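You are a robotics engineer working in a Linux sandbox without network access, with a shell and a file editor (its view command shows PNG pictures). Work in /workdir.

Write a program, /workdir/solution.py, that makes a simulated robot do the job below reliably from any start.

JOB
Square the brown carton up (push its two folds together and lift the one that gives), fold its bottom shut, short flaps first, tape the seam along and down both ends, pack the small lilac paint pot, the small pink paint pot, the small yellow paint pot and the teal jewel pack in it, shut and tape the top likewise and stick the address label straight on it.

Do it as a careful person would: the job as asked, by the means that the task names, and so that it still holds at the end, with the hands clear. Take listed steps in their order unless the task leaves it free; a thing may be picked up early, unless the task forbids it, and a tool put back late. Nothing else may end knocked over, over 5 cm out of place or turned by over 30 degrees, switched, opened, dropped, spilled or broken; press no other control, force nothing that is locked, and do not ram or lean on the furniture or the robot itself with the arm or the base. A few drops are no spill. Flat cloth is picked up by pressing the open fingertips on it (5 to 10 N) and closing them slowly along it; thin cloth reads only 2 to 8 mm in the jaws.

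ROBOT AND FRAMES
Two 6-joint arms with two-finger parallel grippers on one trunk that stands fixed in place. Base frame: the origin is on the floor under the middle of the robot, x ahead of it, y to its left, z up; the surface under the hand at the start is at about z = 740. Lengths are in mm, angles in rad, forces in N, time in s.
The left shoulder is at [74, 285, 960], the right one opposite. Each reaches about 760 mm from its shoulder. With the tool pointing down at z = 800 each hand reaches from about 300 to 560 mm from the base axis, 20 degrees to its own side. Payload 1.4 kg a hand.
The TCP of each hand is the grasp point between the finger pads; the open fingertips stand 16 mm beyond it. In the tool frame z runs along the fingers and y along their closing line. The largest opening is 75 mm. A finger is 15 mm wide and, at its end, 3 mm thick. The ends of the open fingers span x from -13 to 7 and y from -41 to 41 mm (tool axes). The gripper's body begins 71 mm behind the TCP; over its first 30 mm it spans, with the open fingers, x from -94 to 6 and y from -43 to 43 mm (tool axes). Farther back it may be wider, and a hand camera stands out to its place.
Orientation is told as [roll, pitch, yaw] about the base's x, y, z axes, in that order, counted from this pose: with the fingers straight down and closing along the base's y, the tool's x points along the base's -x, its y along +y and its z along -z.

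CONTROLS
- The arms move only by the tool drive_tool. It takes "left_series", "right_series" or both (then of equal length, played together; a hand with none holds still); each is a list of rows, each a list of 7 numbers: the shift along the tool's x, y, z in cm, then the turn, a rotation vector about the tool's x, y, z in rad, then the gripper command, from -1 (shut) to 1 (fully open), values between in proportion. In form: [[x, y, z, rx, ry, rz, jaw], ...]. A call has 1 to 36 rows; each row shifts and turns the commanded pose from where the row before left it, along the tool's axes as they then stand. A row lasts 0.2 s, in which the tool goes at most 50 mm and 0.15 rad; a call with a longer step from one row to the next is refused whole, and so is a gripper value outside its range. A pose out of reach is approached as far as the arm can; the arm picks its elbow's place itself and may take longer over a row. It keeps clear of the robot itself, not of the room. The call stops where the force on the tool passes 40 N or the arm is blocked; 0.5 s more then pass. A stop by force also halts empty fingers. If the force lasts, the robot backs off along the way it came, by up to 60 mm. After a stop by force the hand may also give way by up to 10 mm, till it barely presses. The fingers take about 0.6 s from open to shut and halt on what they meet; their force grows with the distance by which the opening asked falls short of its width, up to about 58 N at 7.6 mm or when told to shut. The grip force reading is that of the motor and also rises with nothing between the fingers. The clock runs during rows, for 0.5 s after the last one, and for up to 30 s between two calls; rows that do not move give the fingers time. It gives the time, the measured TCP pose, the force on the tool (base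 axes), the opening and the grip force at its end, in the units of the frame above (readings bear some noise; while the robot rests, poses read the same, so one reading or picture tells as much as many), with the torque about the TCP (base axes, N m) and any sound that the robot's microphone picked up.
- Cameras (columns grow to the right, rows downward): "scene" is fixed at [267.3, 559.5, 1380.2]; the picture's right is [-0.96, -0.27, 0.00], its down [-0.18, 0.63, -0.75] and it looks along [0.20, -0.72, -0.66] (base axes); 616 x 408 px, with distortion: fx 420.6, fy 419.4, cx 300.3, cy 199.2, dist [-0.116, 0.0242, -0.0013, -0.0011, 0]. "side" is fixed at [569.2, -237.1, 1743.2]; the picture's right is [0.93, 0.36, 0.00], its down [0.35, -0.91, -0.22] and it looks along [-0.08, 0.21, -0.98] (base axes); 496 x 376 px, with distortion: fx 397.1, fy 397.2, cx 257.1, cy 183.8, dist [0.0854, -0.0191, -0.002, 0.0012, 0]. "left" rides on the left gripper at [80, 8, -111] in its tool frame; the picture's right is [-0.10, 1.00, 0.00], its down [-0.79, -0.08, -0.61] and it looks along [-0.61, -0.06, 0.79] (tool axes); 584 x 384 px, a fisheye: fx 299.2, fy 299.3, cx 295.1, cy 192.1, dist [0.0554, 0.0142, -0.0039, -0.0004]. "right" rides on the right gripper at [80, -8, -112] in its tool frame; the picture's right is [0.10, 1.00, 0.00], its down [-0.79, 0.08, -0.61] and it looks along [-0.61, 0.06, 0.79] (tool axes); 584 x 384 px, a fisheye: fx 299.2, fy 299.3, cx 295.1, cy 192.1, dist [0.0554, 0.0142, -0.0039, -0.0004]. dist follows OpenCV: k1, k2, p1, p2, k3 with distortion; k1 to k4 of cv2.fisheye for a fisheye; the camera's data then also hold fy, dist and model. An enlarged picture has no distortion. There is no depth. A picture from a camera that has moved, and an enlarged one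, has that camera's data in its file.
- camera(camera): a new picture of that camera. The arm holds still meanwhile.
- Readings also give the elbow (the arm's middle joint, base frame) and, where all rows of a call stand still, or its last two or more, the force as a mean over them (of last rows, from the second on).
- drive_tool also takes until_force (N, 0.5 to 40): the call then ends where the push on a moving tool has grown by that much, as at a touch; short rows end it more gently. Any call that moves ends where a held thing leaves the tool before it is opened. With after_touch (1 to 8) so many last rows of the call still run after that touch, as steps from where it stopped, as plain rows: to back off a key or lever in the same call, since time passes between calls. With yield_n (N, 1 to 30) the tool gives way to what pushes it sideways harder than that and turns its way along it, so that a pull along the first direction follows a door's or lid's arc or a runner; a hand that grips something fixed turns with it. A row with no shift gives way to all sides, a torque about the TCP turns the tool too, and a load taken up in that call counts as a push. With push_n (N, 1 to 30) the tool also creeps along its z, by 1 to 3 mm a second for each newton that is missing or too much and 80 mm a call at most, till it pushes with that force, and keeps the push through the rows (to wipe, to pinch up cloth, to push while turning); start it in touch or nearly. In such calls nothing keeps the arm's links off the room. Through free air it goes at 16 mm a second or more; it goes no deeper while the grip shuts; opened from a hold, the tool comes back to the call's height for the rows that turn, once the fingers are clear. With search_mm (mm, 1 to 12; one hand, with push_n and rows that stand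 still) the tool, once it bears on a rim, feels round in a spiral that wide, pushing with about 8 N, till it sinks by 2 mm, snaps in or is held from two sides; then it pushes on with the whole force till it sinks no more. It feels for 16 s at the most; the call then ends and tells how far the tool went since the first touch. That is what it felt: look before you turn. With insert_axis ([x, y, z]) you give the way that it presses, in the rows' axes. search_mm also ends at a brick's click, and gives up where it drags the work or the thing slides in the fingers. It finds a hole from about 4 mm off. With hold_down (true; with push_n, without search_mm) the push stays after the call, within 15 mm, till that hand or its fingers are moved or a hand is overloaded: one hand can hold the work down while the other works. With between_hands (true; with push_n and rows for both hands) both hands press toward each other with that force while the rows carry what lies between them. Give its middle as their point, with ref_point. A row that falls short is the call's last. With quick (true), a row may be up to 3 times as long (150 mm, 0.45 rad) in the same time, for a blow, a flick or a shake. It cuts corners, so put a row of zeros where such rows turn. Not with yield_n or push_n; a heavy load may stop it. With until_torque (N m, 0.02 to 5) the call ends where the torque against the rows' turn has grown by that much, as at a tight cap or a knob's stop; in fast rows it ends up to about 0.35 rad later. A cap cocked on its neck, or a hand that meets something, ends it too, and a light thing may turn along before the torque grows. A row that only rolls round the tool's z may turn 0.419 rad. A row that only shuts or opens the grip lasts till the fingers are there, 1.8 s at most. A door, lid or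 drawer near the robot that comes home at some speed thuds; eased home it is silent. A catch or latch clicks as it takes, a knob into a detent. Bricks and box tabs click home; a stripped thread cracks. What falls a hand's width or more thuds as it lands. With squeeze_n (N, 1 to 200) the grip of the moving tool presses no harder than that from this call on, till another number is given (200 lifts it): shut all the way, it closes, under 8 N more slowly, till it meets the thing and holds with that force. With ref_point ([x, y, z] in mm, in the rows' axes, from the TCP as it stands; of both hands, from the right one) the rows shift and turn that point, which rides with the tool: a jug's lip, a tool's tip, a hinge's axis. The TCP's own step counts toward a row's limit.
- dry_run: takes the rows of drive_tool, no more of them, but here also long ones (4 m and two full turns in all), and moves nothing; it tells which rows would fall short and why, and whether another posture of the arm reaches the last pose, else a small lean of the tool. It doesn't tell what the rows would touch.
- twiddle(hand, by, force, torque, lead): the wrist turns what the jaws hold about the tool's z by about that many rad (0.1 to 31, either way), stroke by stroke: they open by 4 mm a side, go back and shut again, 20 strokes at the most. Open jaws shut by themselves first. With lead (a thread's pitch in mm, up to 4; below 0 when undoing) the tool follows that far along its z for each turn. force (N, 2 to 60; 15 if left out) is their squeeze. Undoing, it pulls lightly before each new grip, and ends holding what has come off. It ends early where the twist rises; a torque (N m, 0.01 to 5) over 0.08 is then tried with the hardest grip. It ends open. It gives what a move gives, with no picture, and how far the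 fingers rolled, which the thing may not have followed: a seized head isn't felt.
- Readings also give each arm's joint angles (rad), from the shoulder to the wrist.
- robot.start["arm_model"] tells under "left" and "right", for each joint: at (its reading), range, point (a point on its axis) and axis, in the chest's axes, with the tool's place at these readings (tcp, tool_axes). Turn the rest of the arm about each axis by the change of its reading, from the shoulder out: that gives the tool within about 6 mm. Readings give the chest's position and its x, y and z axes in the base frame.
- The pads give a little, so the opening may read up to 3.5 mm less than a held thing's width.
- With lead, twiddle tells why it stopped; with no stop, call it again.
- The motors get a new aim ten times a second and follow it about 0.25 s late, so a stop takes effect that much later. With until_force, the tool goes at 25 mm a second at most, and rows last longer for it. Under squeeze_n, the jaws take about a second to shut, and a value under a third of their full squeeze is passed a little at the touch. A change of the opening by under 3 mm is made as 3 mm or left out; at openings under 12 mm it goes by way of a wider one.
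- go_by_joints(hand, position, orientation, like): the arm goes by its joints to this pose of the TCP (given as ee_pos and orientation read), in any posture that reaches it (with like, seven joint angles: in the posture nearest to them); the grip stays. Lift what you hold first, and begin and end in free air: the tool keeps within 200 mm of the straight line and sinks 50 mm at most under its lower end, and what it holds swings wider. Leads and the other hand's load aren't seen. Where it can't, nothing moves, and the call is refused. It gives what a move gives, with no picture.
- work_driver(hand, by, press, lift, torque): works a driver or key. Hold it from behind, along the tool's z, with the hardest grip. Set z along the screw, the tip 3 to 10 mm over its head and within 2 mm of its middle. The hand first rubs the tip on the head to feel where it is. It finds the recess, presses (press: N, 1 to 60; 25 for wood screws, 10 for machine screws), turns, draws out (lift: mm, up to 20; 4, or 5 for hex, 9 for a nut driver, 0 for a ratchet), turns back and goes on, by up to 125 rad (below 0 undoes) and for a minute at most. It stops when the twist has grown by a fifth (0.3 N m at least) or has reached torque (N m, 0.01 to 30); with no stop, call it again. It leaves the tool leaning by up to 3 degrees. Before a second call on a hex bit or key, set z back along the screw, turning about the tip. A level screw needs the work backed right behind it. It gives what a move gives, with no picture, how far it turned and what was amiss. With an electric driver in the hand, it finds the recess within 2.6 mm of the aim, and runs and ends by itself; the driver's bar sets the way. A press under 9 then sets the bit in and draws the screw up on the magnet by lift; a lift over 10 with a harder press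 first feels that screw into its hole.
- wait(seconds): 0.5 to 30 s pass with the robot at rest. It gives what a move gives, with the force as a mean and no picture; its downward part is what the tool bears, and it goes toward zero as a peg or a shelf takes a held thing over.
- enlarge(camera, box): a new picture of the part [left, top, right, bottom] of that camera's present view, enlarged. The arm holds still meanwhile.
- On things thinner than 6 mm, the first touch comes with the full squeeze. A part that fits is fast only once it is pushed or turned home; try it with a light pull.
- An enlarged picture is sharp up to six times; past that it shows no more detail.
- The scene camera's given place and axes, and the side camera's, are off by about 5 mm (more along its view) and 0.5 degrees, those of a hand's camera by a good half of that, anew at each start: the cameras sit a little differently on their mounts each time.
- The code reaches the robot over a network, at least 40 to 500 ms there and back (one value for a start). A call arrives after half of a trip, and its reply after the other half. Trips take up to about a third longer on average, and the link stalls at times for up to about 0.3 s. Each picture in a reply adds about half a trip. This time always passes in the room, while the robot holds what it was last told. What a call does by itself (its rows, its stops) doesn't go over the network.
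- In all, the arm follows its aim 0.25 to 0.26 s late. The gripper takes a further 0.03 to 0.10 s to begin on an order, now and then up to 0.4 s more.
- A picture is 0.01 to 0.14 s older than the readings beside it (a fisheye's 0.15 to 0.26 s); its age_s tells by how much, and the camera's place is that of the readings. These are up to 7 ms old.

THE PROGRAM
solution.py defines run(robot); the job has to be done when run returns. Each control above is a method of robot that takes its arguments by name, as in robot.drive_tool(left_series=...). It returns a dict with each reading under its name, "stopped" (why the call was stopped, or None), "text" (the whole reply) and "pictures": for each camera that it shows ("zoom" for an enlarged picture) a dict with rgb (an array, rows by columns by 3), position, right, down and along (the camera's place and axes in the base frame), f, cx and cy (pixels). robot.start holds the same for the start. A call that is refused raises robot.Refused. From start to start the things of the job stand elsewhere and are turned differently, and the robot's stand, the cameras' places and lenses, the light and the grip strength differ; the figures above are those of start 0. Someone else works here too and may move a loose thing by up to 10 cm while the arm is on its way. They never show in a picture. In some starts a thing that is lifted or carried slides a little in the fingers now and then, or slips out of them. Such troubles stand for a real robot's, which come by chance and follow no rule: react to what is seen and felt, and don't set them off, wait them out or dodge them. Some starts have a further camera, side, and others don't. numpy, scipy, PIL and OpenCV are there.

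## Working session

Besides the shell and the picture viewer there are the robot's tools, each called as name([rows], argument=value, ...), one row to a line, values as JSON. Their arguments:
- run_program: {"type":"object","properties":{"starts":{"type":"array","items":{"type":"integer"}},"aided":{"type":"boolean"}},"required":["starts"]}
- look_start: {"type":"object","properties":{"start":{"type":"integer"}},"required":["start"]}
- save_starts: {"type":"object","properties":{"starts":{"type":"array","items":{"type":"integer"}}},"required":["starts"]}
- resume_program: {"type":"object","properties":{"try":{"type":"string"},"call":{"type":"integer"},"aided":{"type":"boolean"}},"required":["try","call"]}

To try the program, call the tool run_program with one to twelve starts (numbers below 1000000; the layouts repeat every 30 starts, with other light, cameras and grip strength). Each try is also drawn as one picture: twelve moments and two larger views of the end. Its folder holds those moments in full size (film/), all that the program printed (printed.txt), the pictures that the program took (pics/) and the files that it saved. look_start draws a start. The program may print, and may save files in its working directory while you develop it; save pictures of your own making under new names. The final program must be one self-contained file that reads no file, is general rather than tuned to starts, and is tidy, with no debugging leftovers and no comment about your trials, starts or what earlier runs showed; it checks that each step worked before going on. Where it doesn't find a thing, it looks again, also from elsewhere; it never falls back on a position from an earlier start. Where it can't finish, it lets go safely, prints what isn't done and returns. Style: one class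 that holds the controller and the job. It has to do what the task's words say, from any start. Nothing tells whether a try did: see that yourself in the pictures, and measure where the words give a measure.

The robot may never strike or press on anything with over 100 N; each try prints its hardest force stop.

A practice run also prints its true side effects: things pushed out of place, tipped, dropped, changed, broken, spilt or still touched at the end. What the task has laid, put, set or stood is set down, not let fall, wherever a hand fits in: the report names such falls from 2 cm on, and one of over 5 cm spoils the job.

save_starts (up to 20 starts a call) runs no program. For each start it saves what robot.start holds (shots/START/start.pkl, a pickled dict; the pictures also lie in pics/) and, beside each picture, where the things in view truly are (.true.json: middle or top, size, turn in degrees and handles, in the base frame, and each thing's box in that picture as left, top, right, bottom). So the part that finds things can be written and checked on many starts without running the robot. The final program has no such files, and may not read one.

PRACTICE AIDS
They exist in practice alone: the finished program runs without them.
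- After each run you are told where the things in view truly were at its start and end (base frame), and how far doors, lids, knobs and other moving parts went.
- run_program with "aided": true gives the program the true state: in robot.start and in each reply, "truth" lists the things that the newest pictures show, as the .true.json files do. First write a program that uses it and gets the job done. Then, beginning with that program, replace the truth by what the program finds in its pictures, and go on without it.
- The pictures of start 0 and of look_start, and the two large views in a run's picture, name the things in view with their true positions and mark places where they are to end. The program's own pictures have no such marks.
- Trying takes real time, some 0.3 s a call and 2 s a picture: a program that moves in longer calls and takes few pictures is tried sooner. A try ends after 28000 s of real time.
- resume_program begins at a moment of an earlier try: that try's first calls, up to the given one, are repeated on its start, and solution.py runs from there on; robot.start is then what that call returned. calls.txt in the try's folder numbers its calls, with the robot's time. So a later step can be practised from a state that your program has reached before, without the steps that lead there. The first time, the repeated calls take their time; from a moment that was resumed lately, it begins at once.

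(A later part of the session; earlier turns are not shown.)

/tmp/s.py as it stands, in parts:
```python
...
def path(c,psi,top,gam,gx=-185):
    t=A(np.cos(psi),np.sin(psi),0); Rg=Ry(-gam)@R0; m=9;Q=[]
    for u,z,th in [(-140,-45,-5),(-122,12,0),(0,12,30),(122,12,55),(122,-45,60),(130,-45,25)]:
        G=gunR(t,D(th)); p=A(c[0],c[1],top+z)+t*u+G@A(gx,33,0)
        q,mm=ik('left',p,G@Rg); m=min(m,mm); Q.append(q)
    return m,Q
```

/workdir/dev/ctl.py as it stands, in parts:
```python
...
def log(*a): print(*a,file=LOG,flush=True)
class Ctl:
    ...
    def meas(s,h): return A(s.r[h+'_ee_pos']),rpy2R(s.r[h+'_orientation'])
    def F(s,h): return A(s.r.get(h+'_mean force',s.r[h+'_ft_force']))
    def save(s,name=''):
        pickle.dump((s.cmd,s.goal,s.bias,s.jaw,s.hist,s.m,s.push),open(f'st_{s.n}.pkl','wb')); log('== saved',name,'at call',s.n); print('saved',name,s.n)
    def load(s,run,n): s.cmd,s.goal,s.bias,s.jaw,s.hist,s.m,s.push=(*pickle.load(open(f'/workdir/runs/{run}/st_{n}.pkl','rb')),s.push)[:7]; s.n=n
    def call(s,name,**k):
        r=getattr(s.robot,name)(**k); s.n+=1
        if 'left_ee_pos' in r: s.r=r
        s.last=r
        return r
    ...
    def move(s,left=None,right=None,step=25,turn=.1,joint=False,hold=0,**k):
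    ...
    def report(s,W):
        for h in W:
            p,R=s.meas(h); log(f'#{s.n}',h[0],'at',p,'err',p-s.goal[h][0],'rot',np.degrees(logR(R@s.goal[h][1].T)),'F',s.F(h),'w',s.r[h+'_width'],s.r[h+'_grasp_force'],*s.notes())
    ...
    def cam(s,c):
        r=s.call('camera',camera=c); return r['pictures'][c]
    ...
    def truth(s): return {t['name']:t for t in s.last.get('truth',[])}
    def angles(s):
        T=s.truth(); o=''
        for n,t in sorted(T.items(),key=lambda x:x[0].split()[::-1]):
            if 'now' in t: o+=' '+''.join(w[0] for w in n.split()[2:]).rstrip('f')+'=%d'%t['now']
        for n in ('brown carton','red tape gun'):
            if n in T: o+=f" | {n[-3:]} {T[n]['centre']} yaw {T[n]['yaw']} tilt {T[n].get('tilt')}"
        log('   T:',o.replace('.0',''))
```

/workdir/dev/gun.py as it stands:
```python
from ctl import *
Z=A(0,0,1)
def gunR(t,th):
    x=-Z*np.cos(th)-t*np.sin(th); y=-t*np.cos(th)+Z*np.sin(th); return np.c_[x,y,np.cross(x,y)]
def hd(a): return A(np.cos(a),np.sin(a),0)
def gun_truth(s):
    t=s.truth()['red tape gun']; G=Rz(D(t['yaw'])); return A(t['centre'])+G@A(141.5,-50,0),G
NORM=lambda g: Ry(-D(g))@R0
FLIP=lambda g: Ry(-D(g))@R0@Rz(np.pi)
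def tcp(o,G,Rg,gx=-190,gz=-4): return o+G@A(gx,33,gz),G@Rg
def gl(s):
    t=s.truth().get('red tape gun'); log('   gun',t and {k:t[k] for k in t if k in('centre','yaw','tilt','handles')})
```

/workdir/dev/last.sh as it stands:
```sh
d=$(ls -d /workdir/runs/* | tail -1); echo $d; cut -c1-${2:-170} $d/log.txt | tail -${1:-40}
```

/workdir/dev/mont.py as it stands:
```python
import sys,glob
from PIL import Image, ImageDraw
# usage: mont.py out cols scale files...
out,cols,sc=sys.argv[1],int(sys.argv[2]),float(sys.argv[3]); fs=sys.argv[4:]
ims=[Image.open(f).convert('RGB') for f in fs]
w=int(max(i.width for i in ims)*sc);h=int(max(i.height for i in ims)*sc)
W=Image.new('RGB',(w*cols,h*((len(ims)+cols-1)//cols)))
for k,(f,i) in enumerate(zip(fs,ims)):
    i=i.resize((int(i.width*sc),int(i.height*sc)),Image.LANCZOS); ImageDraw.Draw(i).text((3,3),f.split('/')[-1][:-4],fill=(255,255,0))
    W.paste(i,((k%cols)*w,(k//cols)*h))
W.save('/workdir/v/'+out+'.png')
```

resume_program(try="023_start24", call=34, aided=true)

```text
start 24: the program ran to its end; ended at 102 s after 21 calls; force stops 0; side effects: none; picture: runs/024_start24/film.png
truly, at the start (base frame, mm): brown carton middle [411.0, 33.0, 742.0], turned -72.0 degrees; small lilac paint pot middle [312.0, -321.0, 759.0], turned 157.0 degrees; brown carton inside top [368.0, 19.0, 818.0], turned -72.0 degrees; small pink paint pot middle [469.0, -315.0, 759.0], turned -79.0 degrees; small yellow paint pot middle [297.0, -185.0, 759.0], turned -104.0 degrees; teal jewel pack middle [377.0, -411.0, 753.0], turned 26.0 degrees; address label middle [601.0, -312.0, 815.0], turned -96.0 degrees; brown carton left bottom flap middle [319.0, 39.0, 748.0], turned to 0.0 degrees (shut 90.0, open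 0.0); brown carton front bottom flap middle [326.0, 5.0, 742.0], turned to 0.0 degrees (shut 90.0, open 0.0); brown carton left wall middle [400.0, 66.0, 748.0], turned to 2.0 degrees (shut 90.0, open 0.0); brown carton back bottom flap middle [374.0, -138.0, 751.0], turned to 0.0 degrees (shut 90.0, open 0.0); brown carton right bottom flap middle [388.0, -170.0, 744.0], turned to -0.0 degrees (shut 90.0, open 0.0); brown carton back wall middle [458.0, -110.0, 751.0], turned to 178.0 degrees (shut 90.0, open 0.0); brown carton left top flap middle [480.0, 93.0, 748.0], turned to 0.0 degrees (shut 90.0, open 0.0); brown carton front top flap middle [495.0, 61.0, 742.0], turned to 0.0 degrees (shut 90.0, open 0.0); label feeder middle [627.0, -314.0, 777.0], turned -96.0 degrees
truly, at the end (base frame, mm): brown carton middle [413.0, 66.0, 742.0], turned -74.0 degrees; small lilac paint pot middle [312.0, -321.0, 759.0], turned 157.0 degrees; brown carton inside top [370.0, 54.0, 818.0], turned -74.0 degrees; small pink paint pot middle [469.0, -315.0, 759.0], turned -79.0 degrees; small yellow paint pot middle [297.0, -185.0, 759.0], turned -104.0 degrees; teal jewel pack middle [377.0, -411.0, 753.0], turned 26.0 degrees; address label middle [601.0, -312.0, 815.0], turned -96.0 degrees; brown carton right wall middle [454.0, -77.0, 808.0], turned to 60.2 degrees (shut 90.0, open 0.0); brown carton right bottom flap middle [372.0, -101.0, 808.0], turned to -0.0 degrees (shut 90.0, open 0.0); brown carton back wall middle [433.0, -6.0, 876.0], turned to 119.8 degrees (shut 90.0, open 0.0); brown carton right top flap middle [535.0, -54.0, 808.0], turned to -0.0 degrees (shut 90.0, open 0.0); brown carton back bottom flap middle [348.0, -30.0, 876.0], turned to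 0.0 degrees (shut 90.0, open 0.0); brown carton back top flap middle [519.0, 19.0, 876.0], turned to 0.0 degrees (shut 90.0, open 0.0); brown carton left bottom flap middle [310.0, 114.0, 810.0], turned to 0.0 degrees (shut 90.0, open 0.0); label feeder middle [627.0, -314.0, 777.0], turned -96.0 degrees; brown carton left wall middle [392.0, 137.0, 810.0], turned to 60.2 degrees (shut 90.0, open 0.0)
truly, parts that move: brown carton left bottom flap turns from 90 (shut) to 0 (open) degrees: 0 at the start, 0 to 0 on the way, 0 at the end; brown carton front bottom flap turns from 90 (shut) to 0 (open) degrees: 0 at the start, 0 to 0.3 on the way, 0.3 at the end; brown carton left wall turns from 90 (shut) to 0 (open) degrees: 2 at the start, 2 to 135 on the way, 60.2 at the end; brown carton back bottom flap turns from 90 (shut) to 0 (open) degrees: 0 at the start, 0 to 0 on the way, 0 at the end; brown carton right bottom flap turns from 90 (shut) to 0 (open) degrees: -0 at the start, -0 to -0 on the way, -0 at the end; brown carton back wall turns from 90 (shut) to 0 (open) degrees: 178 at the start, 45 to 178 on the way, 119.8 at the end; brown carton left top flap turns from 90 (shut) to 0 (open) degrees: 0 at the start, 0 to 0 on the way, 0 at the end; brown carton front top flap turns from 90 (shut) to 0 (open) degrees: 0 at the start, 0 to 0 on the way, 0 at the end
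saved  38
saved  41
saved  44
saved  47
saved  55
```

```bash
cd /workdir; dev/last.sh 45 150; d=$(ls -d runs/* | tail -1); python3 dev/mont.py a 2 .8 $(ls $d/pics/*scene.png | tail -n 4)
```

```text
/workdir/runs/024_start24
#35 l at [369.5 150.7 754.9] err [-2.4  2.6  5.9] rot [-0.9  0.7  0.3] F [-0.9  3.3  8.5] w 0.0 36.6
#35 r at [453.6 -82.1 901.1] err [12.7 -5.8 13.4] rot [-0.4 -2.9 -1.2] F [-0.3 -3.2  0.6] w 45.6 3.1
   T:  bb=0 fb=0 lb=0 rb=0 bt=0 lt=0 rt=0 bw=100 lw=79 | ton [417, 34, 743] yaw -72 tilt 0
#36 l at [369.3 150.6 755.2] err [-2.6  2.5  6.2] rot [-1.7  0.2  0.2] F [-0.3  4.1  8.3] w 0.0 36.9
#36 r at [426.9  -3.6 889.3] err [ 8.4  3.9 11.6] rot [ 1.5 -2.2  0.1] F [-4.2 -2.7  1.5] w 45.6 0.5
   T:  bb=0 fb=0 lb=0 rb=0 bt=0 lt=0 rt=0 bw=63 lw=116 | ton [417, 34, 744] yaw -72 tilt 1
   T:  bb=0 fb=0 lb=0 rb=0 bt=0 lt=0 rt=0 bw=64 lw=115 | ton [417, 34, 742] yaw -72 tilt 0
   T:  bb=0 fb=0 lb=0 rb=0 bt=0 ft=0 rt=0 bw=64 lw=115 | ton [417, 34, 742] yaw -72 tilt 0
== saved  at call 38
#39 r at [419.5  15.5 875.6] err [ 7.3  3.4 10.7] rot [ 1.3 -2.   0.1] F [ 1.7 -0.2  3.5] w 45.2 0.3
   T:  bb=0 fb=0 lb=0 rb=0 bt=0 ft=0 rt=0 bw=54 lw=125 | ton [416, 35, 742] yaw -72 tilt 0
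   T:  bb=0 fb=0 lb=0 rb=0 bt=0 ft=0 rt=0 bw=63 lw=116 | ton [415, 34, 742] yaw -72 tilt 0
== saved  at call 41
#42 r at [409.5  54.7 859.1] err [ 9.7  4.6 27.7] rot [ 2.4 -1.9 -0.2] F [-4.7 -5.3  8.4] w 45.2 0.1
   T:  bb=0 fb=0 lb=0 rb=0 bt=0 ft=0 rt=0 bw=45 lw=135 | ton [414, 62, 742] yaw -74 tilt 0
   T:  bb=0 fb=0 rb=0 bt=0 ft=0 rt=0 bw=66 lw=114 rw=114 | ton [413, 50, 742] yaw -73 tilt 0
== saved  at call 44
#45 r at [415.8  91.8 857. ] err [22.5 21.7 58.6] rot [ 7.3 -4.7 -0.1] F [-2.3 -6.2 14.9] w 45.2 0.0
   T:  bb=0 fb=0 lb=0 rb=0 bt=0 ft=0 rt=0 bw=45 rw=135 | ton [420, 102, 742] yaw -74 tilt 0
   T:  bb=0 fb=0 lb=0 rb=0 bt=0 ft=0 rt=0 bw=70 rw=109 | ton [412, 66, 742] yaw -74 tilt 0
== saved  at call 47
   T:  bb=0 fb=0 lb=0 rb=0 bt=0 ft=0 rt=0 bw=81 rw=98 | ton [412, 66, 742] yaw -74 tilt 0
   T:  bb=0 fb=0 lb=0 rb=0 bt=0 ft=0 rt=0 bw=91 rw=88 | ton [412, 66, 742] yaw -74 tilt 0
   T:  bb=0 fb=0 lb=0 rb=0 bt=0 ft=0 rt=0 bw=101 rw=78 | ton [412, 66, 742] yaw -74 tilt 0
   T:  bb=0 fb=0 lb=0 rb=0 bt=0 ft=0 rt=0 bw=112 rw=67 | ton [412, 66, 742] yaw -74 tilt 0
   T:  bb=0 fb=0 lb=0 rb=0 bt=0 ft=0 rt=0 bw=122 rw=57 | ton [412, 66, 742] yaw -74 tilt 0
   T:  bb=0 fb=0 lb=0 rb=0 bt=0 rt=0 bw=119 lw=60 | ton [413, 66, 742] yaw -74 tilt 0
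   T:  bb=0 fb=0 lb=0 rb=0 bt=0 rt=0 bw=119 lw=60 | ton [413, 66, 742] yaw -74 tilt 0
== saved  at call 55
```

View /workdir/v/a.png

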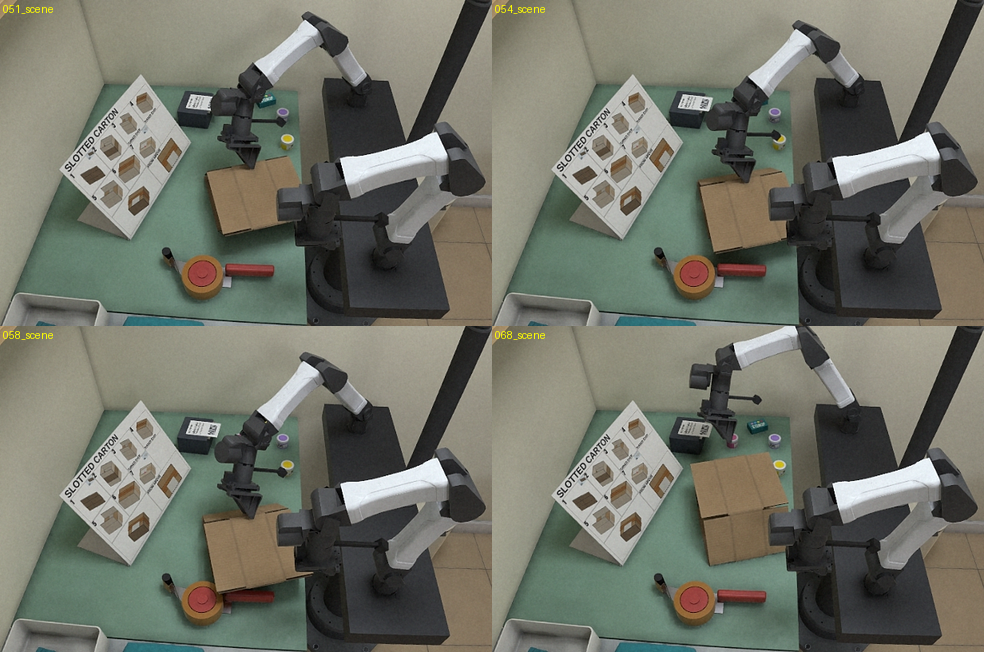

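```bash
cd /workdir; cat > solution.py <<'E'
import sys; sys.path.insert(0,'/workdir/dev')
from gun import *
def run(robot):
    s=Ctl(robot); s.load('024_start24',41); Y=Rz(D(18)); o=A(409,34,740); s.verbose=False
    P=lambda x,y,z: o+Y@A(x,y,z)
    C=lambda a: P(0,-110-150*np.cos(D(a)),150*np.sin(D(a)))
    RC=Y@Ry(D(-15))@Rx(D(25))@R0
    K=lambda a,dy=0,dz=0: C(a)+Y@A(0,20+dy,-9+dz)-RC@A(0,0,16)
    def release():
        s.move(right=[(K(c,-3,-2),RC) for c in range(125,94,-5)],step=10); s.angles()
        s.move(right=[(K(90,0,5),RC),(K(90,-30,5),RC)],step=5); s.angles()
        s.move(right=[(K(90,-60,5),RC),(K(90,-110,5),RC)],step=5); s.angles(); s.call('wait',seconds=20); s.angles()
    def again():
        a=s.truth()['brown carton back wall']['now']; a=180-a
        s.move(left=[(P(0,160,80),Y@Rx(D(-52))@R0),(P(0,135,9),None),(P(0,120,9),None)],right=[(K(a,-20,5),RC),(K(a,0,0),RC)])
        s.move(right=[(K(b,8,-10),RC) for b in (80,90,100,108)],step=10); s.angles()
        s.move(left=[(P(0,190,60),None),(P(-100,330,200),R0)])
    s.move(right=[(K(c,0,-12),RC) for c in (115,120,125,128)],step=10); s.angles(); release(); s.save()
    again(); s.move(right=[(K(c,0,-12),RC) for c in (115,120,125,128)],step=10); s.angles()
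    for _ in range(3): s.call('wait',seconds=30); s.report(['right'])
    release(); s.cam('scene'); s.save()
E
```

```text
(no output)
```

resume_program(try="024_start24", call=41, aided=true)

```text
start 24: the program ran to its end; ended at 215 s after 17 calls; force stops 0; side effects: none; picture: runs/025_start24/film.png
truly, at the start (base frame, mm): brown carton middle [411.0, 33.0, 742.0], turned -72.0 degrees; small lilac paint pot middle [312.0, -321.0, 759.0], turned 157.0 degrees; brown carton inside top [368.0, 19.0, 818.0], turned -72.0 degrees; small pink paint pot middle [469.0, -315.0, 759.0], turned -79.0 degrees; small yellow paint pot middle [297.0, -185.0, 759.0], turned -104.0 degrees; teal jewel pack middle [377.0, -411.0, 753.0], turned 26.0 degrees; address label middle [601.0, -312.0, 815.0], turned -96.0 degrees; brown carton left bottom flap middle [319.0, 39.0, 748.0], turned to 0.0 degrees (shut 90.0, open 0.0); brown carton front bottom flap middle [326.0, 5.0, 742.0], turned to 0.0 degrees (shut 90.0, open 0.0); brown carton left wall middle [400.0, 66.0, 748.0], turned to 2.0 degrees (shut 90.0, open 0.0); brown carton back bottom flap middle [374.0, -138.0, 751.0], turned to 0.0 degrees (shut 90.0, open 0.0); brown carton right bottom flap middle [388.0, -170.0, 744.0], turned to -0.0 degrees (shut 90.0, open 0.0); brown carton back wall middle [458.0, -110.0, 751.0], turned to 178.0 degrees (shut 90.0, open 0.0); brown carton left top flap middle [480.0, 93.0, 748.0], turned to 0.0 degrees (shut 90.0, open 0.0); brown carton front top flap middle [495.0, 61.0, 742.0], turned to 0.0 degrees (shut 90.0, open 0.0); label feeder middle [627.0, -314.0, 777.0], turned -96.0 degrees
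truly, at the end (base frame, mm): brown carton middle [414.0, 35.0, 742.0], turned -76.0 degrees; small lilac paint pot middle [312.0, -321.0, 759.0], turned 157.0 degrees; small pink paint pot middle [469.0, -315.0, 759.0], turned -79.0 degrees; small yellow paint pot middle [297.0, -185.0, 759.0], turned -104.0 degrees; teal jewel pack middle [377.0, -411.0, 753.0], turned 26.0 degrees; address label middle [601.0, -312.0, 815.0], turned -96.0 degrees; brown carton right wall middle [441.0, -78.0, 818.0], turned to 86.3 degrees (shut 90.0, open 0.0); brown carton right top flap middle [524.0, -58.0, 818.0], turned to 0.0 degrees (shut 90.0, open 0.0); brown carton right bottom flap middle [359.0, -98.0, 818.0], turned to 0.0 degrees (shut 90.0, open 0.0); brown carton back wall middle [416.0, 26.0, 895.0], turned to 93.7 degrees (shut 90.0, open 0.0); brown carton back top flap middle [502.0, 47.0, 895.0], turned to 0.0 degrees (shut 90.0, open 0.0); brown carton back bottom flap middle [330.0, 5.0, 895.0], turned to 0.0 degrees (shut 90.0, open 0.0); label feeder middle [627.0, -314.0, 777.0], turned -96.0 degrees; brown carton left bottom flap middle [306.0, 119.0, 819.0], turned to -0.0 degrees (shut 90.0, open 0.0); brown carton front top flap middle [500.0, 56.0, 742.0], turned to 0.2 degrees (shut 90.0, open 0.0); brown carton left wall middle [389.0, 139.0, 819.0], turned to 86.3 degrees (shut 90.0, open 0.0)
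truly, parts that move: brown carton left bottom flap turns from 90 (shut) to 0 (open) degrees: 0 at the start, 0 to 0 on the way, -0 at the end; brown carton front bottom flap turns from 90 (shut) to 0 (open) degrees: 0 at the start, 0 to 0.3 on the way, 0.3 at the end; brown carton left wall turns from 90 (shut) to 0 (open) degrees: 2 at the start, 2 to 135 on the way, 86.3 at the end; brown carton back bottom flap turns from 90 (shut) to 0 (open) degrees: 0 at the start, 0 to 0 on the way, 0 at the end; brown carton right bottom flap turns from 90 (shut) to 0 (open) degrees: -0 at the start, -0 to -0 on the way, 0 at the end; brown carton back wall turns from 90 (shut) to 0 (open) degrees: 178 at the start, 45 to 178 on the way, 93.7 at the end; brown carton left top flap turns from 90 (shut) to 0 (open) degrees: 0 at the start, 0 to 0 on the way, -0 at the end; brown carton front top flap turns from 90 (shut) to 0 (open) degrees: 0 at the start, 0 to 0.3 on the way, 0.2 at the end
saved  46
saved  58
```

```bash
cd /workdir; dev/last.sh 45 150
```

```text
/workdir/runs/025_start24
   T:  bb=0 fb=0 lb=0 rb=0 bt=0 ft=0 rt=0 bw=45 lw=135 rw=135 | ton [415, 35, 742] yaw -72 tilt 0
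   T:  bb=0 fb=0 lb=0 rb=0 bt=0 ft=0 rt=0 bw=76 lw=103 rw=103 | ton [414, 34, 742] yaw -73 tilt 0
   T:  bb=0 fb=0 lb=0 rb=0 bt=0 ft=0 rt=0 bw=93 lw=87 rw=87 | ton [414, 34, 742] yaw -73 tilt 0
   T:  bb=0 fb=0 lb=0 rb=0 bt=0 ft=0 rt=0 bw=98 rw=81 | ton [414, 34, 742] yaw -73 tilt 0
   T:  bb=0 fb=0 lb=0 rb=0 bt=0 ft=0 rt=0 bw=98 rw=81 | ton [414, 34, 742] yaw -73 tilt 0
== saved  at call 46
   T:  bb=0 fb=0 lb=0 rb=0 bt=0 lt=0 rt=0 bw=57 lw=122 rw=122 | ton [418, 22, 742] yaw -76 tilt 0
   T:  bb=0 fb=0 lb=0 rb=0 bt=0 ft=0 rt=0 bw=45 lw=135 rw=135 | ton [413, 33, 742] yaw -77 tilt 0
#51 r at [410.1  29.5 860.6] err [3.3 0.9 9.4] rot [ 0.7 -1.1 -0.1] F [-1.9 -3.4  4.7] w 45.2 0.1
#52 r at [410.3  30.1 860.6] err [3.5 1.5 9.4] rot [ 0.7 -1.1 -0.2] F [-1.4 -2.8  5.1] w 45.2 0.0
#53 r at [410.4  30.9 860.6] err [3.6 2.3 9.4] rot [ 0.7 -1.  -0.2] F [-1.  -2.4  5.1] w 45.2 0.1
   T:  bb=0 fb=0 lb=0 rb=0 bt=0 ft=0 rt=0 bw=76 lw=103 rw=103 | ton [414, 35, 742] yaw -76 tilt 0
   T:  bb=0 fb=0 lb=0 rb=0 bt=0 ft=0 rt=0 bw=92 lw=87 rw=87 | ton [414, 35, 742] yaw -76 tilt 0
   T:  bb=0 fb=0 lb=0 rb=0 bt=0 ft=0 rt=0 bw=93 rw=86 | ton [414, 35, 742] yaw -76 tilt 0
   T:  bb=0 lb=0 rb=0 bt=0 ft=0 rt=0 bw=93 lw=86 rw=86 | ton [414, 35, 742] yaw -76 tilt 0
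== saved  at call 58
```

```bash
cd /workdir
cat > solution.py <<'E'
import sys; sys.path.insert(0,'/workdir/dev')
from gun import *
def run(robot):
    s=Ctl(robot); s.load('025_start24',58); Y=Rz(D(14)); o=A(414,35,740); s.verbose=False
    P=lambda x,y,z: o+Y@A(x,y,z)
    RL=Y@Rx(D(-42))@Ry(D(-20))@R0; RR=Y@Rx(D(42))@Ry(D(-20))@R0
    def pinch(x,z,gap,f,**k):
        s.move(left=(P(x,110+gap,z)-RL@A(0,0,16),RL,0,Y@A(0,-f,0)),right=(P(x,-112-gap,z)-RR@A(0,0,16),RR,0,Y@A(0,f,0)),**k); s.report(H); s.angles()
    pinch(-35,150,50,0,joint=True); pinch(-35,28,25,0); pinch(-35,28,3,0,step=8); pinch(-35,28,3,5)
    for z in (60,100,140,160,172):
        pinch(-35,z,3,5,step=12)
        if z in(100,172): s.cam('scene')
    pinch(-35,158,3,5,step=5); pinch(-35,158,3,0);  pinch(-35,160,30,0); s.cam('scene'); s.cam('side'); s.angles(); s.save()
    for n,t in s.truth().items():
        if 'carton' in n: log(n,{k:v for k,v in t.items() if k in('centre','top','size','yaw','tilt','pivot','handles')})
E
```

```text
(no output)
```

resume_program(try="025_start24", call=58, aided=true)

```text
start 24: the program ran to its end; ended at 231 s after 16 calls; force stops 0; side effects: none; picture: runs/026_start24/film.png
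truly, at the start (base frame, mm): brown carton middle [411.0, 33.0, 742.0], turned -72.0 degrees; small lilac paint pot middle [312.0, -321.0, 759.0], turned 157.0 degrees; brown carton inside top [368.0, 19.0, 818.0], turned -72.0 degrees; small pink paint pot middle [469.0, -315.0, 759.0], turned -79.0 degrees; small yellow paint pot middle [297.0, -185.0, 759.0], turned -104.0 degrees; teal jewel pack middle [377.0, -411.0, 753.0], turned 26.0 degrees; address label middle [601.0, -312.0, 815.0], turned -96.0 degrees; brown carton left bottom flap middle [319.0, 39.0, 748.0], turned to 0.0 degrees (shut 90.0, open 0.0); brown carton front bottom flap middle [326.0, 5.0, 742.0], turned to 0.0 degrees (shut 90.0, open 0.0); brown carton left wall middle [400.0, 66.0, 748.0], turned to 2.0 degrees (shut 90.0, open 0.0); brown carton back bottom flap middle [374.0, -138.0, 751.0], turned to 0.0 degrees (shut 90.0, open 0.0); brown carton right bottom flap middle [388.0, -170.0, 744.0], turned to -0.0 degrees (shut 90.0, open 0.0); brown carton back wall middle [458.0, -110.0, 751.0], turned to 178.0 degrees (shut 90.0, open 0.0); brown carton left top flap middle [480.0, 93.0, 748.0], turned to 0.0 degrees (shut 90.0, open 0.0); brown carton front top flap middle [495.0, 61.0, 742.0], turned to 0.0 degrees (shut 90.0, open 0.0); label feeder middle [627.0, -314.0, 777.0], turned -96.0 degrees
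truly, at the end (base frame, mm): brown carton middle [350.0, 20.0, 866.0], turned -80.0 degrees; small lilac paint pot middle [312.0, -321.0, 759.0], turned 157.0 degrees; brown carton inside top [426.0, 34.0, 911.0], turned -80.0 degrees; small pink paint pot middle [469.0, -315.0, 759.0], turned -79.0 degrees; small yellow paint pot middle [297.0, -185.0, 759.0], turned -104.0 degrees; teal jewel pack middle [377.0, -411.0, 753.0], turned 26.0 degrees; address label middle [601.0, -312.0, 815.0], turned -96.0 degrees; brown carton right bottom flap middle [446.0, -78.0, 951.0], turned to 0.0 degrees (shut 90.0, open 0.0); brown carton right wall middle [446.0, -78.0, 866.0], turned to 88.5 degrees (shut 90.0, open 0.0); brown carton left wall middle [406.0, 142.0, 866.0], turned to 88.5 degrees (shut 90.0, open 0.0); brown carton left bottom flap middle [406.0, 142.0, 951.0], turned to -0.0 degrees (shut 90.0, open 0.0); brown carton left top flap middle [406.0, 142.0, 782.0], turned to 0.0 degrees (shut 90.0, open 0.0); brown carton right top flap middle [446.0, -78.0, 782.0], turned to 0.0 degrees (shut 90.0, open 0.0); brown carton front bottom flap middle [351.0, 20.0, 955.0], turned to 0.3 degrees (shut 90.0, open 0.0); brown carton front top flap middle [351.0, 20.0, 778.0], turned to 0.1 degrees (shut 90.0, open 0.0); brown carton back bottom flap middle [502.0, 44.0, 955.0], turned to -0.0 degrees (shut 90.0, open 0.0)
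truly, parts that move: brown carton left bottom flap turns from 90 (shut) to 0 (open) degrees: 0 at the start, 0 to 0 on the way, -0 at the end; brown carton front bottom flap turns from 90 (shut) to 0 (open) degrees: 0 at the start, 0 to 0.3 on the way, 0.3 at the end; brown carton left wall turns from 90 (shut) to 0 (open) degrees: 2 at the start, 2 to 135 on the way, 88.5 at the end; brown carton back bottom flap turns from 90 (shut) to 0 (open) degrees: 0 at the start, 0 to 0 on the way, -0 at the end; brown carton right bottom flap turns from 90 (shut) to 0 (open) degrees: -0 at the start, -0 to -0 on the way, 0 at the end; brown carton back wall turns from 90 (shut) to 0 (open) degrees: 178 at the start, 45 to 178 on the way, 91.5 at the end; brown carton left top flap turns from 90 (shut) to 0 (open) degrees: 0 at the start, 0 to 0 on the way, 0 at the end; brown carton front top flap turns from 90 (shut) to 0 (open) degrees: 0 at the start, 0 to 0.3 on the way, 0.1 at the end
saved  74
```

```bash
cd /workdir; dev/last.sh 55 150 | grep -v ' l at'; d=$(ls -d runs/* | tail -1); python3 dev/mont.py a 2 .9 $(ls $d/pics/*.png | tail -n 4)
```

```text
/workdir/runs/026_start24
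#59 r at [ 413.8 -145.1  896.6] err [-2.6 -3.4 -4.6] rot [-1.   0.7  0.2] F [ 4.8 -0.1 -1.3] w 0.0 30.3
   T:  bb=0 fb=0 lb=0 rb=0 bt=0 lt=0 rt=0 bw=93 lw=86 rw=86 | ton [414, 35, 742] yaw -76 tilt 0
#60 r at [ 401.1 -118.9  778.6] err [-9.2 -1.4 -0.6] rot [-0.1  1.9  0.8] F [ 0.7 -1.   0.9] w 0.0 30.2
   T:  bb=0 fb=0 lb=0 rb=0 ft=0 lt=0 rt=0 bw=93 lw=86 rw=86 | ton [414, 35, 742] yaw -76 tilt 0
#61 r at [401.9 -96.  779.5] err [-3.1  0.1  0.3] rot [0.2 0.6 0.8] F [ 2.7 -0.2 -0.8] w 0.0 29.8
   T:  bb=0 fb=0 lb=0 rb=0 ft=0 lt=0 rt=0 bw=93 lw=86 rw=86 | ton [414, 35, 742] yaw -76 tilt 0
#62 r at [402.4 -94.4 779.9] err [-2.6  1.7  0.7] rot [0.4 0.5 0.6] F [ 4.1 -4.3 -0.1] w 0.0 29.8
   T:  bb=0 fb=0 lb=0 rb=0 ft=0 lt=0 rt=0 bw=93 lw=86 rw=86 | ton [414, 34, 742] yaw -76 tilt 0
#63 r at [406.2 -93.8 812.4] err [1.2 2.3 1.2] rot [0.3 0.  0.5] F [ 0.3 -4.3 -2. ] w 0.0 30.3
   T:  bb=0 fb=0 lb=0 rb=0 lt=0 rt=0 bw=92 lw=87 rw=87 | ton [411, 33, 767] yaw -76 tilt 11
#64 r at [404.1 -93.2 851.3] err [-0.9  2.9  0.1] rot [0.3 0.  0.6] F [ 0.1 -4.2 -3. ] w 0.0 29.7
   T:  bb=0 fb=0 lb=0 rb=0 lt=0 rt=0 bw=92 lw=87 rw=87 | ton [400, 32, 797] yaw -77 tilt 26
#66 r at [404.6 -93.  891.3] err [-0.4  3.1  0.1] rot [ 0.4 -0.2  0.5] F [ 0.2 -4.3 -2.5] w 0.0 29.9
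   T:  bb=0 fb=0 lb=0 rb=0 lt=0 rt=0 bw=92 lw=87 rw=87 | ton [386, 29, 832] yaw -77 tilt 45
#67 r at [405.9 -92.7 911.7] err [0.9 3.4 0.5] rot [ 0.4 -0.4  0.5] F [ 0.2 -4.5 -1.5] w 0.0 30.1
   T:  bb=0 fb=0 lb=0 rb=0 lt=0 rt=0 bw=92 lw=87 rw=87 | ton [376, 27, 850] yaw -78 tilt 59
#68 r at [403.4 -93.6 923.8] err [-1.6  2.5  0.6] rot [ 0.3 -0.1  0.5] F [ 0.7 -4.  -2.5] w 0.0 30.6
   T:  bb=0 fb=0 lb=0 rb=0 lt=0 rt=0 bw=92 lw=87 rw=87 | ton [350, 21, 870] yaw -80 tilt 91
#70 r at [401.5 -94.8 911.2] err [-3.5  1.3  2. ] rot [0.1 0.3 0.3] F [ 1.  -3.8  2.7] w 0.0 29.7
   T:  bb=0 fb=0 lb=0 rb=0 ft=0 lt=0 rt=0 lw=88 rw=88 | ton [350, 20, 866] yaw -80 tilt 90
#71 r at [402.7 -96.4 908.6] err [-2.3 -0.3 -0.6] rot [-0.1  0.3  0.2] F [ 0.1 -0.7  2.3] w 0.0 30.7
   T:  fb=0 lb=0 rb=0 ft=0 lt=0 rt=0 bw=91 lw=88 rw=88 | ton [350, 20, 866] yaw -80 tilt 90
#72 r at [ 413.7 -124.2  911.9] err [ 2.2 -1.9  0.7] rot [-0.2 -0.2 -0.9] F [-4.8  0.6 -0.7] w 0.0 30.2
   T:  bb=0 fb=0 lb=0 rb=0 ft=0 lt=0 rt=0 lw=88 rw=88 | ton [350, 20, 866] yaw -80 tilt 90
   T:  bb=0 fb=0 lb=0 rb=0 ft=0 lt=0 rt=0 lw=88 rw=88 | ton [350, 20, 866] yaw -80 tilt 90
== saved  at call 74
brown carton {'centre': [350.0, 20.0, 866.0], 'size': [220.0, 101.0, 4.0], 'yaw': -80.0, 'tilt': 90}
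brown carton inside {'top': [426.0, 34.0, 911.0], 'size': [208.0, 138.0], 'yaw': -80.0}
brown carton right bottom flap {'centre': [446.0, -78.0, 951.0], 'handles': [[423.0, -82.0, 981.0]], 'pivot': [446.0, -78.0, 913.0]}
brown carton right wall {'centre': [446.0, -78.0, 866.0], 'pivot': [372.0, -88.0, 866.0]}
brown carton left wall {'centre': [406.0, 142.0, 866.0], 'pivot': [481.0, 152.0, 866.0]}
brown carton left bottom flap {'centre': [406.0, 142.0, 951.0], 'handles': [[430.0, 146.0, 981.0]], 'pivot': [406.0, 142.0, 913.0]}
brown carton left top flap {'centre': [406.0, 142.0, 782.0], 'handles': [[406.0, 142.0, 752.0]], 'pivot': [406.0, 142.0, 820.0]}
brown carton right top flap {'centre': [446.0, -78.0, 782.0], 'handles': [[446.0, -78.0, 752.0]], 'pivot': [446.0, -78.0, 820.0]}
brown carton front bottom flap {'centre': [351.0, 20.0, 955.0], 'handles': [[344.0, 55.0, 985.0]], 'pivot': [350.0, 20.0, 917.0]}
brown carton front top flap {'centre': [351.0, 20.0, 778.0], 'handles': [[351.0, 20.0, 748.0]], 'pivot': [350.0, 20.0, 816.0]}
brown carton back bottom flap {'centre': [502.0, 44.0, 955.0], 'handles': [[509.0, 9.0, 985.0]], 'pivot': [502.0, 44.0, 917.0]}
```

View /workdir/v/a.png

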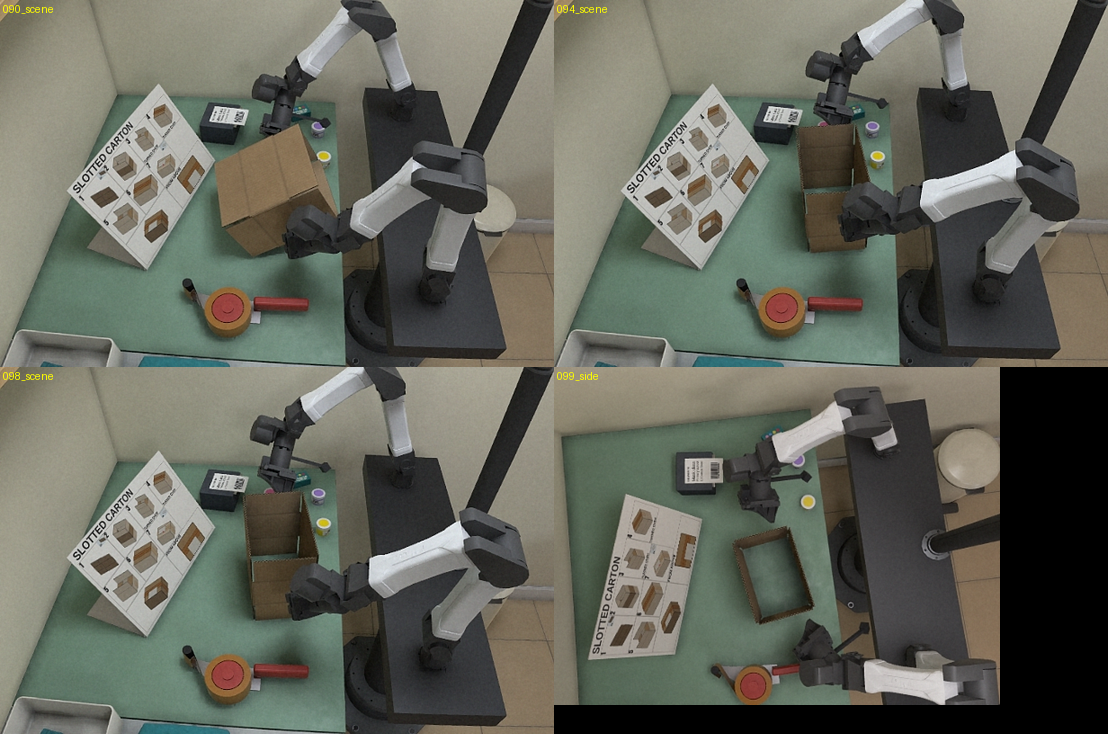

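```bash
cd /workdir
cat > solution.py <<'E'
import sys; sys.path.insert(0,'/workdir/dev')
from gun import *
def run(robot):
    s=Ctl(robot); s.load('026_start24',74); Y=Rz(D(10)); o=A(426,32,913); s.verbose=False
    def tip(sg,a,tilt,r=58,d=0):
        R=Y@Rz(-sg*np.pi/2)@Ry(-D(tilt))@R0; a=D(a)
        return o+Y@A(0,sg*(111.8-r*np.sin(a)+(2+d)*np.cos(a)),r*np.cos(a)+(2+d)*np.sin(a))-R@A(-10,0,16),R
    s.move(left=tip(1,0,50,d=40),right=tip(-1,0,50,d=40),joint=True); s.report(H)
    for a in (0,20,45,70,90):
        s.move(left=tip(1,a,50),right=tip(-1,a,50),step=10); s.report(H); s.angles()
    s.cam('scene')
    s.move(left=[tip(1,60,50),tip(1,20,50),tip(1,0,50,d=30)],right=[tip(-1,60,50),tip(-1,20,50),tip(-1,0,50,d=30)],step=10); s.angles(); s.save()
    for h,sg,w in (('left',1,0),('right',-1,1)):
        s.move(**{h:[tip(sg,a,t) for a,t in ((20,50),(50,45),(90,30),(110,25),(130,20))]},step=10); s.report([h]); s.angles()
        s.move(**{h:tip(sg,145,15)},step=10); s.report([h]); s.angles(); s.cam('scene')
        for _ in range(w*2): s.call('wait',seconds=30)
        s.move(**{h:[tip(sg,a,t) for a,t in ((130,20),(110,25),(90,30),(50,45),(20,50),(-20,50))]},step=10); s.angles()
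    s.cam('scene'); s.save()
E
```

```text
(no output)
```

resume_program(try="026_start24", call=74, aided=true)

```text
start 24: the program ran to its end; ended at 324 s after 19 calls; force stops 0; side effects: none; picture: runs/027_start24/film.png
truly, at the start (base frame, mm): brown carton middle [411.0, 33.0, 742.0], turned -72.0 degrees; small lilac paint pot middle [312.0, -321.0, 759.0], turned 157.0 degrees; brown carton inside top [368.0, 19.0, 818.0], turned -72.0 degrees; small pink paint pot middle [469.0, -315.0, 759.0], turned -79.0 degrees; small yellow paint pot middle [297.0, -185.0, 759.0], turned -104.0 degrees; teal jewel pack middle [377.0, -411.0, 753.0], turned 26.0 degrees; address label middle [601.0, -312.0, 815.0], turned -96.0 degrees; brown carton left bottom flap middle [319.0, 39.0, 748.0], turned to 0.0 degrees (shut 90.0, open 0.0); brown carton front bottom flap middle [326.0, 5.0, 742.0], turned to 0.0 degrees (shut 90.0, open 0.0); brown carton left wall middle [400.0, 66.0, 748.0], turned to 2.0 degrees (shut 90.0, open 0.0); brown carton back bottom flap middle [374.0, -138.0, 751.0], turned to 0.0 degrees (shut 90.0, open 0.0); brown carton right bottom flap middle [388.0, -170.0, 744.0], turned to -0.0 degrees (shut 90.0, open 0.0); brown carton back wall middle [458.0, -110.0, 751.0], turned to 178.0 degrees (shut 90.0, open 0.0); brown carton left top flap middle [480.0, 93.0, 748.0], turned to 0.0 degrees (shut 90.0, open 0.0); brown carton front top flap middle [495.0, 61.0, 742.0], turned to 0.0 degrees (shut 90.0, open 0.0); label feeder middle [627.0, -314.0, 777.0], turned -96.0 degrees
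truly, at the end (base frame, mm): brown carton middle [246.0, -16.0, 866.0], turned -98.0 degrees; small lilac paint pot middle [312.0, -321.0, 759.0], turned 157.0 degrees; brown carton inside top [322.0, -27.0, 911.0], turned -98.0 degrees; small pink paint pot middle [469.0, -315.0, 759.0], turned -79.0 degrees; small yellow paint pot middle [297.0, -185.0, 759.0], turned -104.0 degrees; teal jewel pack middle [377.0, -411.0, 753.0], turned 26.0 degrees; address label middle [601.0, -312.0, 815.0], turned -96.0 degrees; brown carton back bottom flap middle [397.0, -39.0, 955.0], turned to 1.5 degrees (shut 90.0, open 0.0); brown carton left bottom flap middle [338.0, 82.0, 951.0], turned to 1.4 degrees (shut 90.0, open 0.0); brown carton back wall middle [398.0, -39.0, 866.0], turned to 90.7 degrees (shut 90.0, open 0.0); brown carton left wall middle [338.0, 83.0, 866.0], turned to 89.3 degrees (shut 90.0, open 0.0); brown carton right bottom flap middle [307.0, -138.0, 951.0], turned to 1.3 degrees (shut 90.0, open 0.0); brown carton right wall middle [307.0, -139.0, 866.0], turned to 89.3 degrees (shut 90.0, open 0.0); brown carton left top flap middle [338.0, 83.0, 782.0], turned to -0.0 degrees (shut 90.0, open 0.0); brown carton back top flap middle [398.0, -39.0, 778.0], turned to 0.6 degrees (shut 90.0, open 0.0); brown carton front bottom flap middle [246.0, -16.0, 955.0], turned to 0.3 degrees (shut 90.0, open 0.0)
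truly, parts that move: brown carton left bottom flap turns from 90 (shut) to 0 (open) degrees: 0 at the start, 0 to 12.5 on the way, 1.4 at the end; brown carton front bottom flap turns from 90 (shut) to 0 (open) degrees: 0 at the start, 0 to 0.3 on the way, 0.3 at the end; brown carton left wall turns from 90 (shut) to 0 (open) degrees: 2 at the start, 2 to 98.6 on the way, 89.3 at the end; brown carton back bottom flap turns from 90 (shut) to 0 (open) degrees: 0 at the start, 0 to 1.9 on the way, 1.5 at the end; brown carton right bottom flap turns from 90 (shut) to 0 (open) degrees: -0 at the start, -0 to 14.2 on the way, 1.3 at the end; brown carton back wall turns from 90 (shut) to 0 (open) degrees: 178 at the start, 81.4 to 178 on the way, 90.7 at the end; brown carton left top flap turns from 90 (shut) to 0 (open) degrees: 0 at the start, 0 to 0 on the way, -0 at the end; brown carton front top flap turns from 90 (shut) to 0 (open) degrees: 0 at the start, 0 to 0.3 on the way, 0.1 at the end
saved  82
saved  93
```

```bash
cd /workdir; dev/last.sh 55 150; d=$(ls -d runs/* | tail -1); python3 dev/mont.py a 2 .9 $(ls $d/pics/*.png | tail -n 4)
```

```text
/workdir/runs/027_start24
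#75 l at [394.1 202.8 972.8] err [-1.9  0.9 -0.8] rot [0.5 0.7 0.6] F [-5.1 -2.4 -1.7] w 0.0 36.7
#75 r at [ 456.2 -140.6  975.9] err [ 0.2 -2.7  2.3] rot [-0.5  0.3 -0.5] F [-7.5  0.5 -3.2] w 0.0 30.3
#76 l at [400.5 162.7 973.9] err [-2.5  0.2  0.3] rot [-0.1 -0.2 -0.5] F [-0.7  1.   1.8] w 0.0 36.9
#76 r at [448.8 -98.6 969.2] err [-0.2 -0.1 -4.4] rot [-0.2  0.3  0.6] F [ 7.  -0.1  1.3] w 0.0 30.2
   T:  bb=0 fb=0 lb=0 rb=0 lt=0 rt=0 bw=91 lw=88 rw=88 | ton [350, 20, 866] yaw -80 tilt 90
#77 l at [403.5 151.4 967. ] err [-3.   8.6 -3.8] rot [1.4 0.6 0.8] F [0.4 2.7 2. ] w 0.0 36.7
#77 r at [449.2 -87.4 964.4] err [ 3.7 -8.6 -6.4] rot [-1.1  0.4 -0.3] F [ 7.7 -2.   0.9] w 0.0 29.8
   T:  bb=0 fb=0 lb=5 rb=6 lt=0 rt=0 bw=91 lw=88 rw=88 | ton [350, 21, 866] yaw -80 tilt 90
#78 l at [406.3 148.4 948.3] err [-3.9 26.9 -9.8] rot [4.8 1.9 3.4] F [-1.1  8.7  4. ] w 0.0 37.0
#78 r at [451.  -81.7 952.5] err [  9.2 -24.2  -5.6] rot [-3.3 -0.3 -2.1] F [ 7.4 -5.6  2.8] w 0.0 29.8
   T:  bb=0 fb=0 lb=12 rb=14 lt=0 rt=0 bw=91 lw=88 rw=88 | ton [350, 21, 866] yaw -80 tilt 90
#79 l at [406.6 148.5 926. ] err [ -6.1  41.  -11.3] rot [7.2 3.7 5.6] F [-0.6 15.   9. ] w 0.0 37.0
#79 r at [457.3 -86.8 931.7] err [ 18.  -43.3  -5.6] rot [-6.6 -1.6 -4.4] F [  3.  -11.4   4.2] w 0.0 30.3
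   T:  bb=0 fb=0 lb=5 rb=11 lt=0 rt=0 bw=90 lw=89 rw=89 | ton [352, 16, 866] yaw -79 tilt 90
#80 l at [412.9 145.7 924.6] err [-0.5 42.3  7. ] rot [6.4 1.9 6.5] F [-3.2 19.  17.2] w 0.0 36.8
#80 r at [471.8 -87.9 918.5] err [ 33.2 -48.5   0.9] rot [-7.4 -5.3 -5.6] F [  6.3 -14.2   8.2] w 0.0 29.7
   T:  bb=0 fb=0 lb=4 rb=4 lt=0 rt=0 bw=87 lw=93 rw=93 | ton [360, 9, 866] yaw -79 tilt 90
   T:  bb=0 fb=0 lb=1 rb=1 lt=0 rt=0 bw=81 lw=98 rw=98 | ton [312, 33, 866] yaw -112 tilt 90
== saved  at call 82
#83 l at [411.2 108.7 894.1] err [-0.7 -3.   5.2] rot [-1.8 -0.2 -0.1] F [-3.8  2.1  1.7] w 0.0 37.2
   T:  bb=0 fb=0 lb=1 rb=1 bt=1 lt=0 bw=88 lw=91 rw=91 | ton [296, -33, 866] yaw -113 tilt 90
#84 l at [411.4 111.7 896. ] err [ 1.1 -9.6 16.5] rot [-3.9 -1.2 -0.3] F [-4.9  2.8  4.8] w 0.0 37.5
   T:  bb=0 fb=0 lb=3 rb=1 bt=1 lt=0 bw=88 lw=91 rw=91 | ton [296, -33, 866] yaw -113 tilt 90
   T:  bb=0 fb=0 lb=1 rb=1 bt=1 lt=0 bw=89 lw=90 rw=90 | ton [296, -34, 866] yaw -112 tilt 90
#87 r at [440.9 -43.8 898.1] err [0.8 3.9 9.2] rot [ 2.2 -0.1  0.1] F [-0.1 -1.4  5.8] w 0.0 30.4
   T:  bb=1 lb=1 rb=1 bt=0 lt=0 rt=0 bw=90 lw=89 rw=89 | ton [246, -16, 866] yaw -98 tilt 90
#88 r at [443.7 -48.7 900.4] err [ 2.   8.6 20.9] rot [ 4.3 -0.8  0.2] F [-3.9 -3.1  5.3] w 0.0 30.1
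   T:  bb=1 lb=1 rb=1 bt=0 lt=0 rt=0 bw=90 lw=89 rw=89 | ton [246, -16, 866] yaw -98 tilt 90
   T:  bb=1 fb=0 lb=1 rb=1 bt=0 lt=0 bw=90 lw=89 rw=89 | ton [246, -16, 866] yaw -98 tilt 90
== saved  at call 93
```

View /workdir/v/a.png

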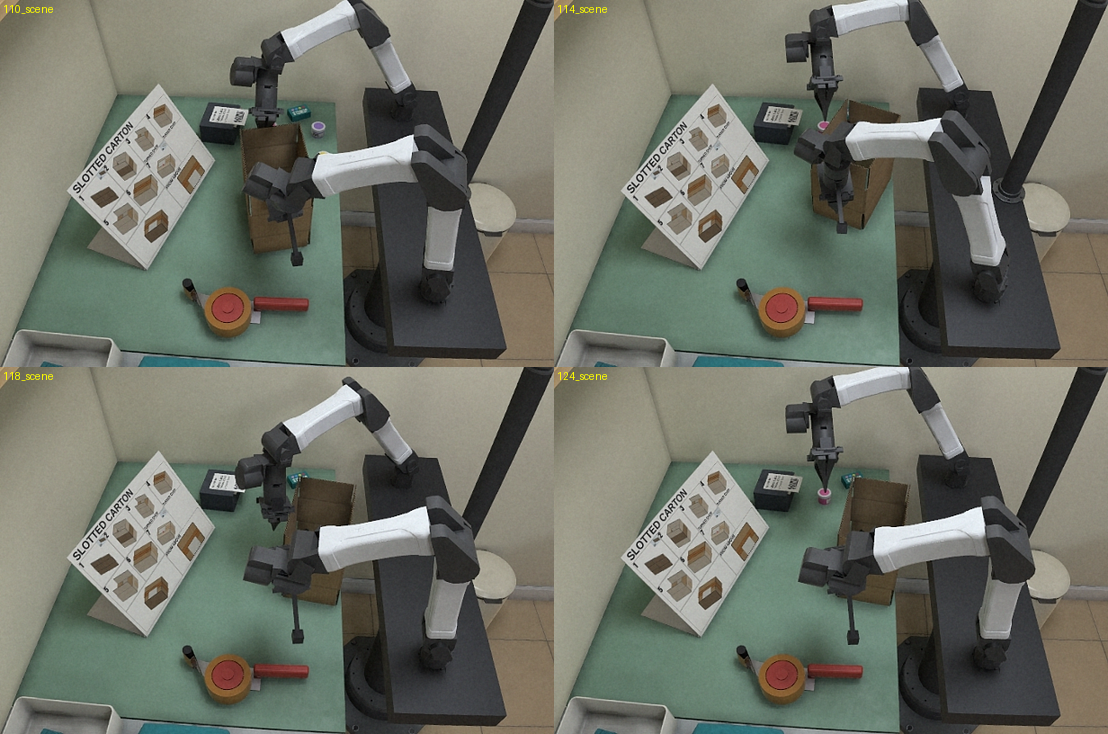

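```bash
cd /workdir; cat > solution.py <<'E'
import sys; sys.path.insert(0,'/workdir/dev')
from gun import *
def run(robot):
    s=Ctl(robot); s.load('026_start24',74); Y=Rz(D(10)); o=A(426,32,913); s.verbose=False
    c=A(-8,0,16)
    def tip(sg,a,tilt,r=63,d=0,f=0):
        R=Y@Rz(-sg*np.pi/2)@Ry(-D(tilt))@R0; a=D(a)
        return o+Y@A(0,sg*(111.8-r*np.sin(a)+(2+d)*np.cos(a)),r*np.cos(a)+(2+d)*np.sin(a))-R@c,R,0,Y@A(0,-sg*np.cos(a),-np.sin(a))*f
    def where(h,sg):
        p,R=s.meas(h); v=Y.T@(p+R@c-o); u=111.8-sg*v[1]; a=np.arctan2(u,v[2]); F=Y.T@s.F(h)
        return np.degrees(a),np.hypot(u,v[2]),v[0],F@A(0,sg*np.cos(a),np.sin(a))
    s.move(left=tip(1,0,50,d=40),right=tip(-1,0,50,d=40),joint=True)
    s.move(left=tip(1,0,50),right=tip(-1,0,50),step=10)
    f=2;a=0
    for i in range(22):
        s.move(left=tip(1,a+6,50,f=f),right=tip(-1,a+6,50,f=f),step=10)
        L,R=where('left',1),where('right',-1); T=s.truth(); log(f,A(L),A(R),[T.get(f'brown carton {n} bottom flap',{}).get('now') for n in('left','right')])
        b=(L[0]+R[0])/2; f=round(np.clip(f+(a+6-b)*.2,0,14),1); a=b
        if a>88: break
    s.cam('scene'); s.save()
    s.move(left=[tip(1,80,50),tip(1,60,50),tip(1,40,50),tip(1,20,50),tip(1,0,50,d=10)],right=[tip(-1,80,50),tip(-1,60,50),tip(-1,40,50),tip(-1,20,50),tip(-1,0,50,d=10)],step=10); s.angles(); s.save()
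E
```

```text
(no output)
```

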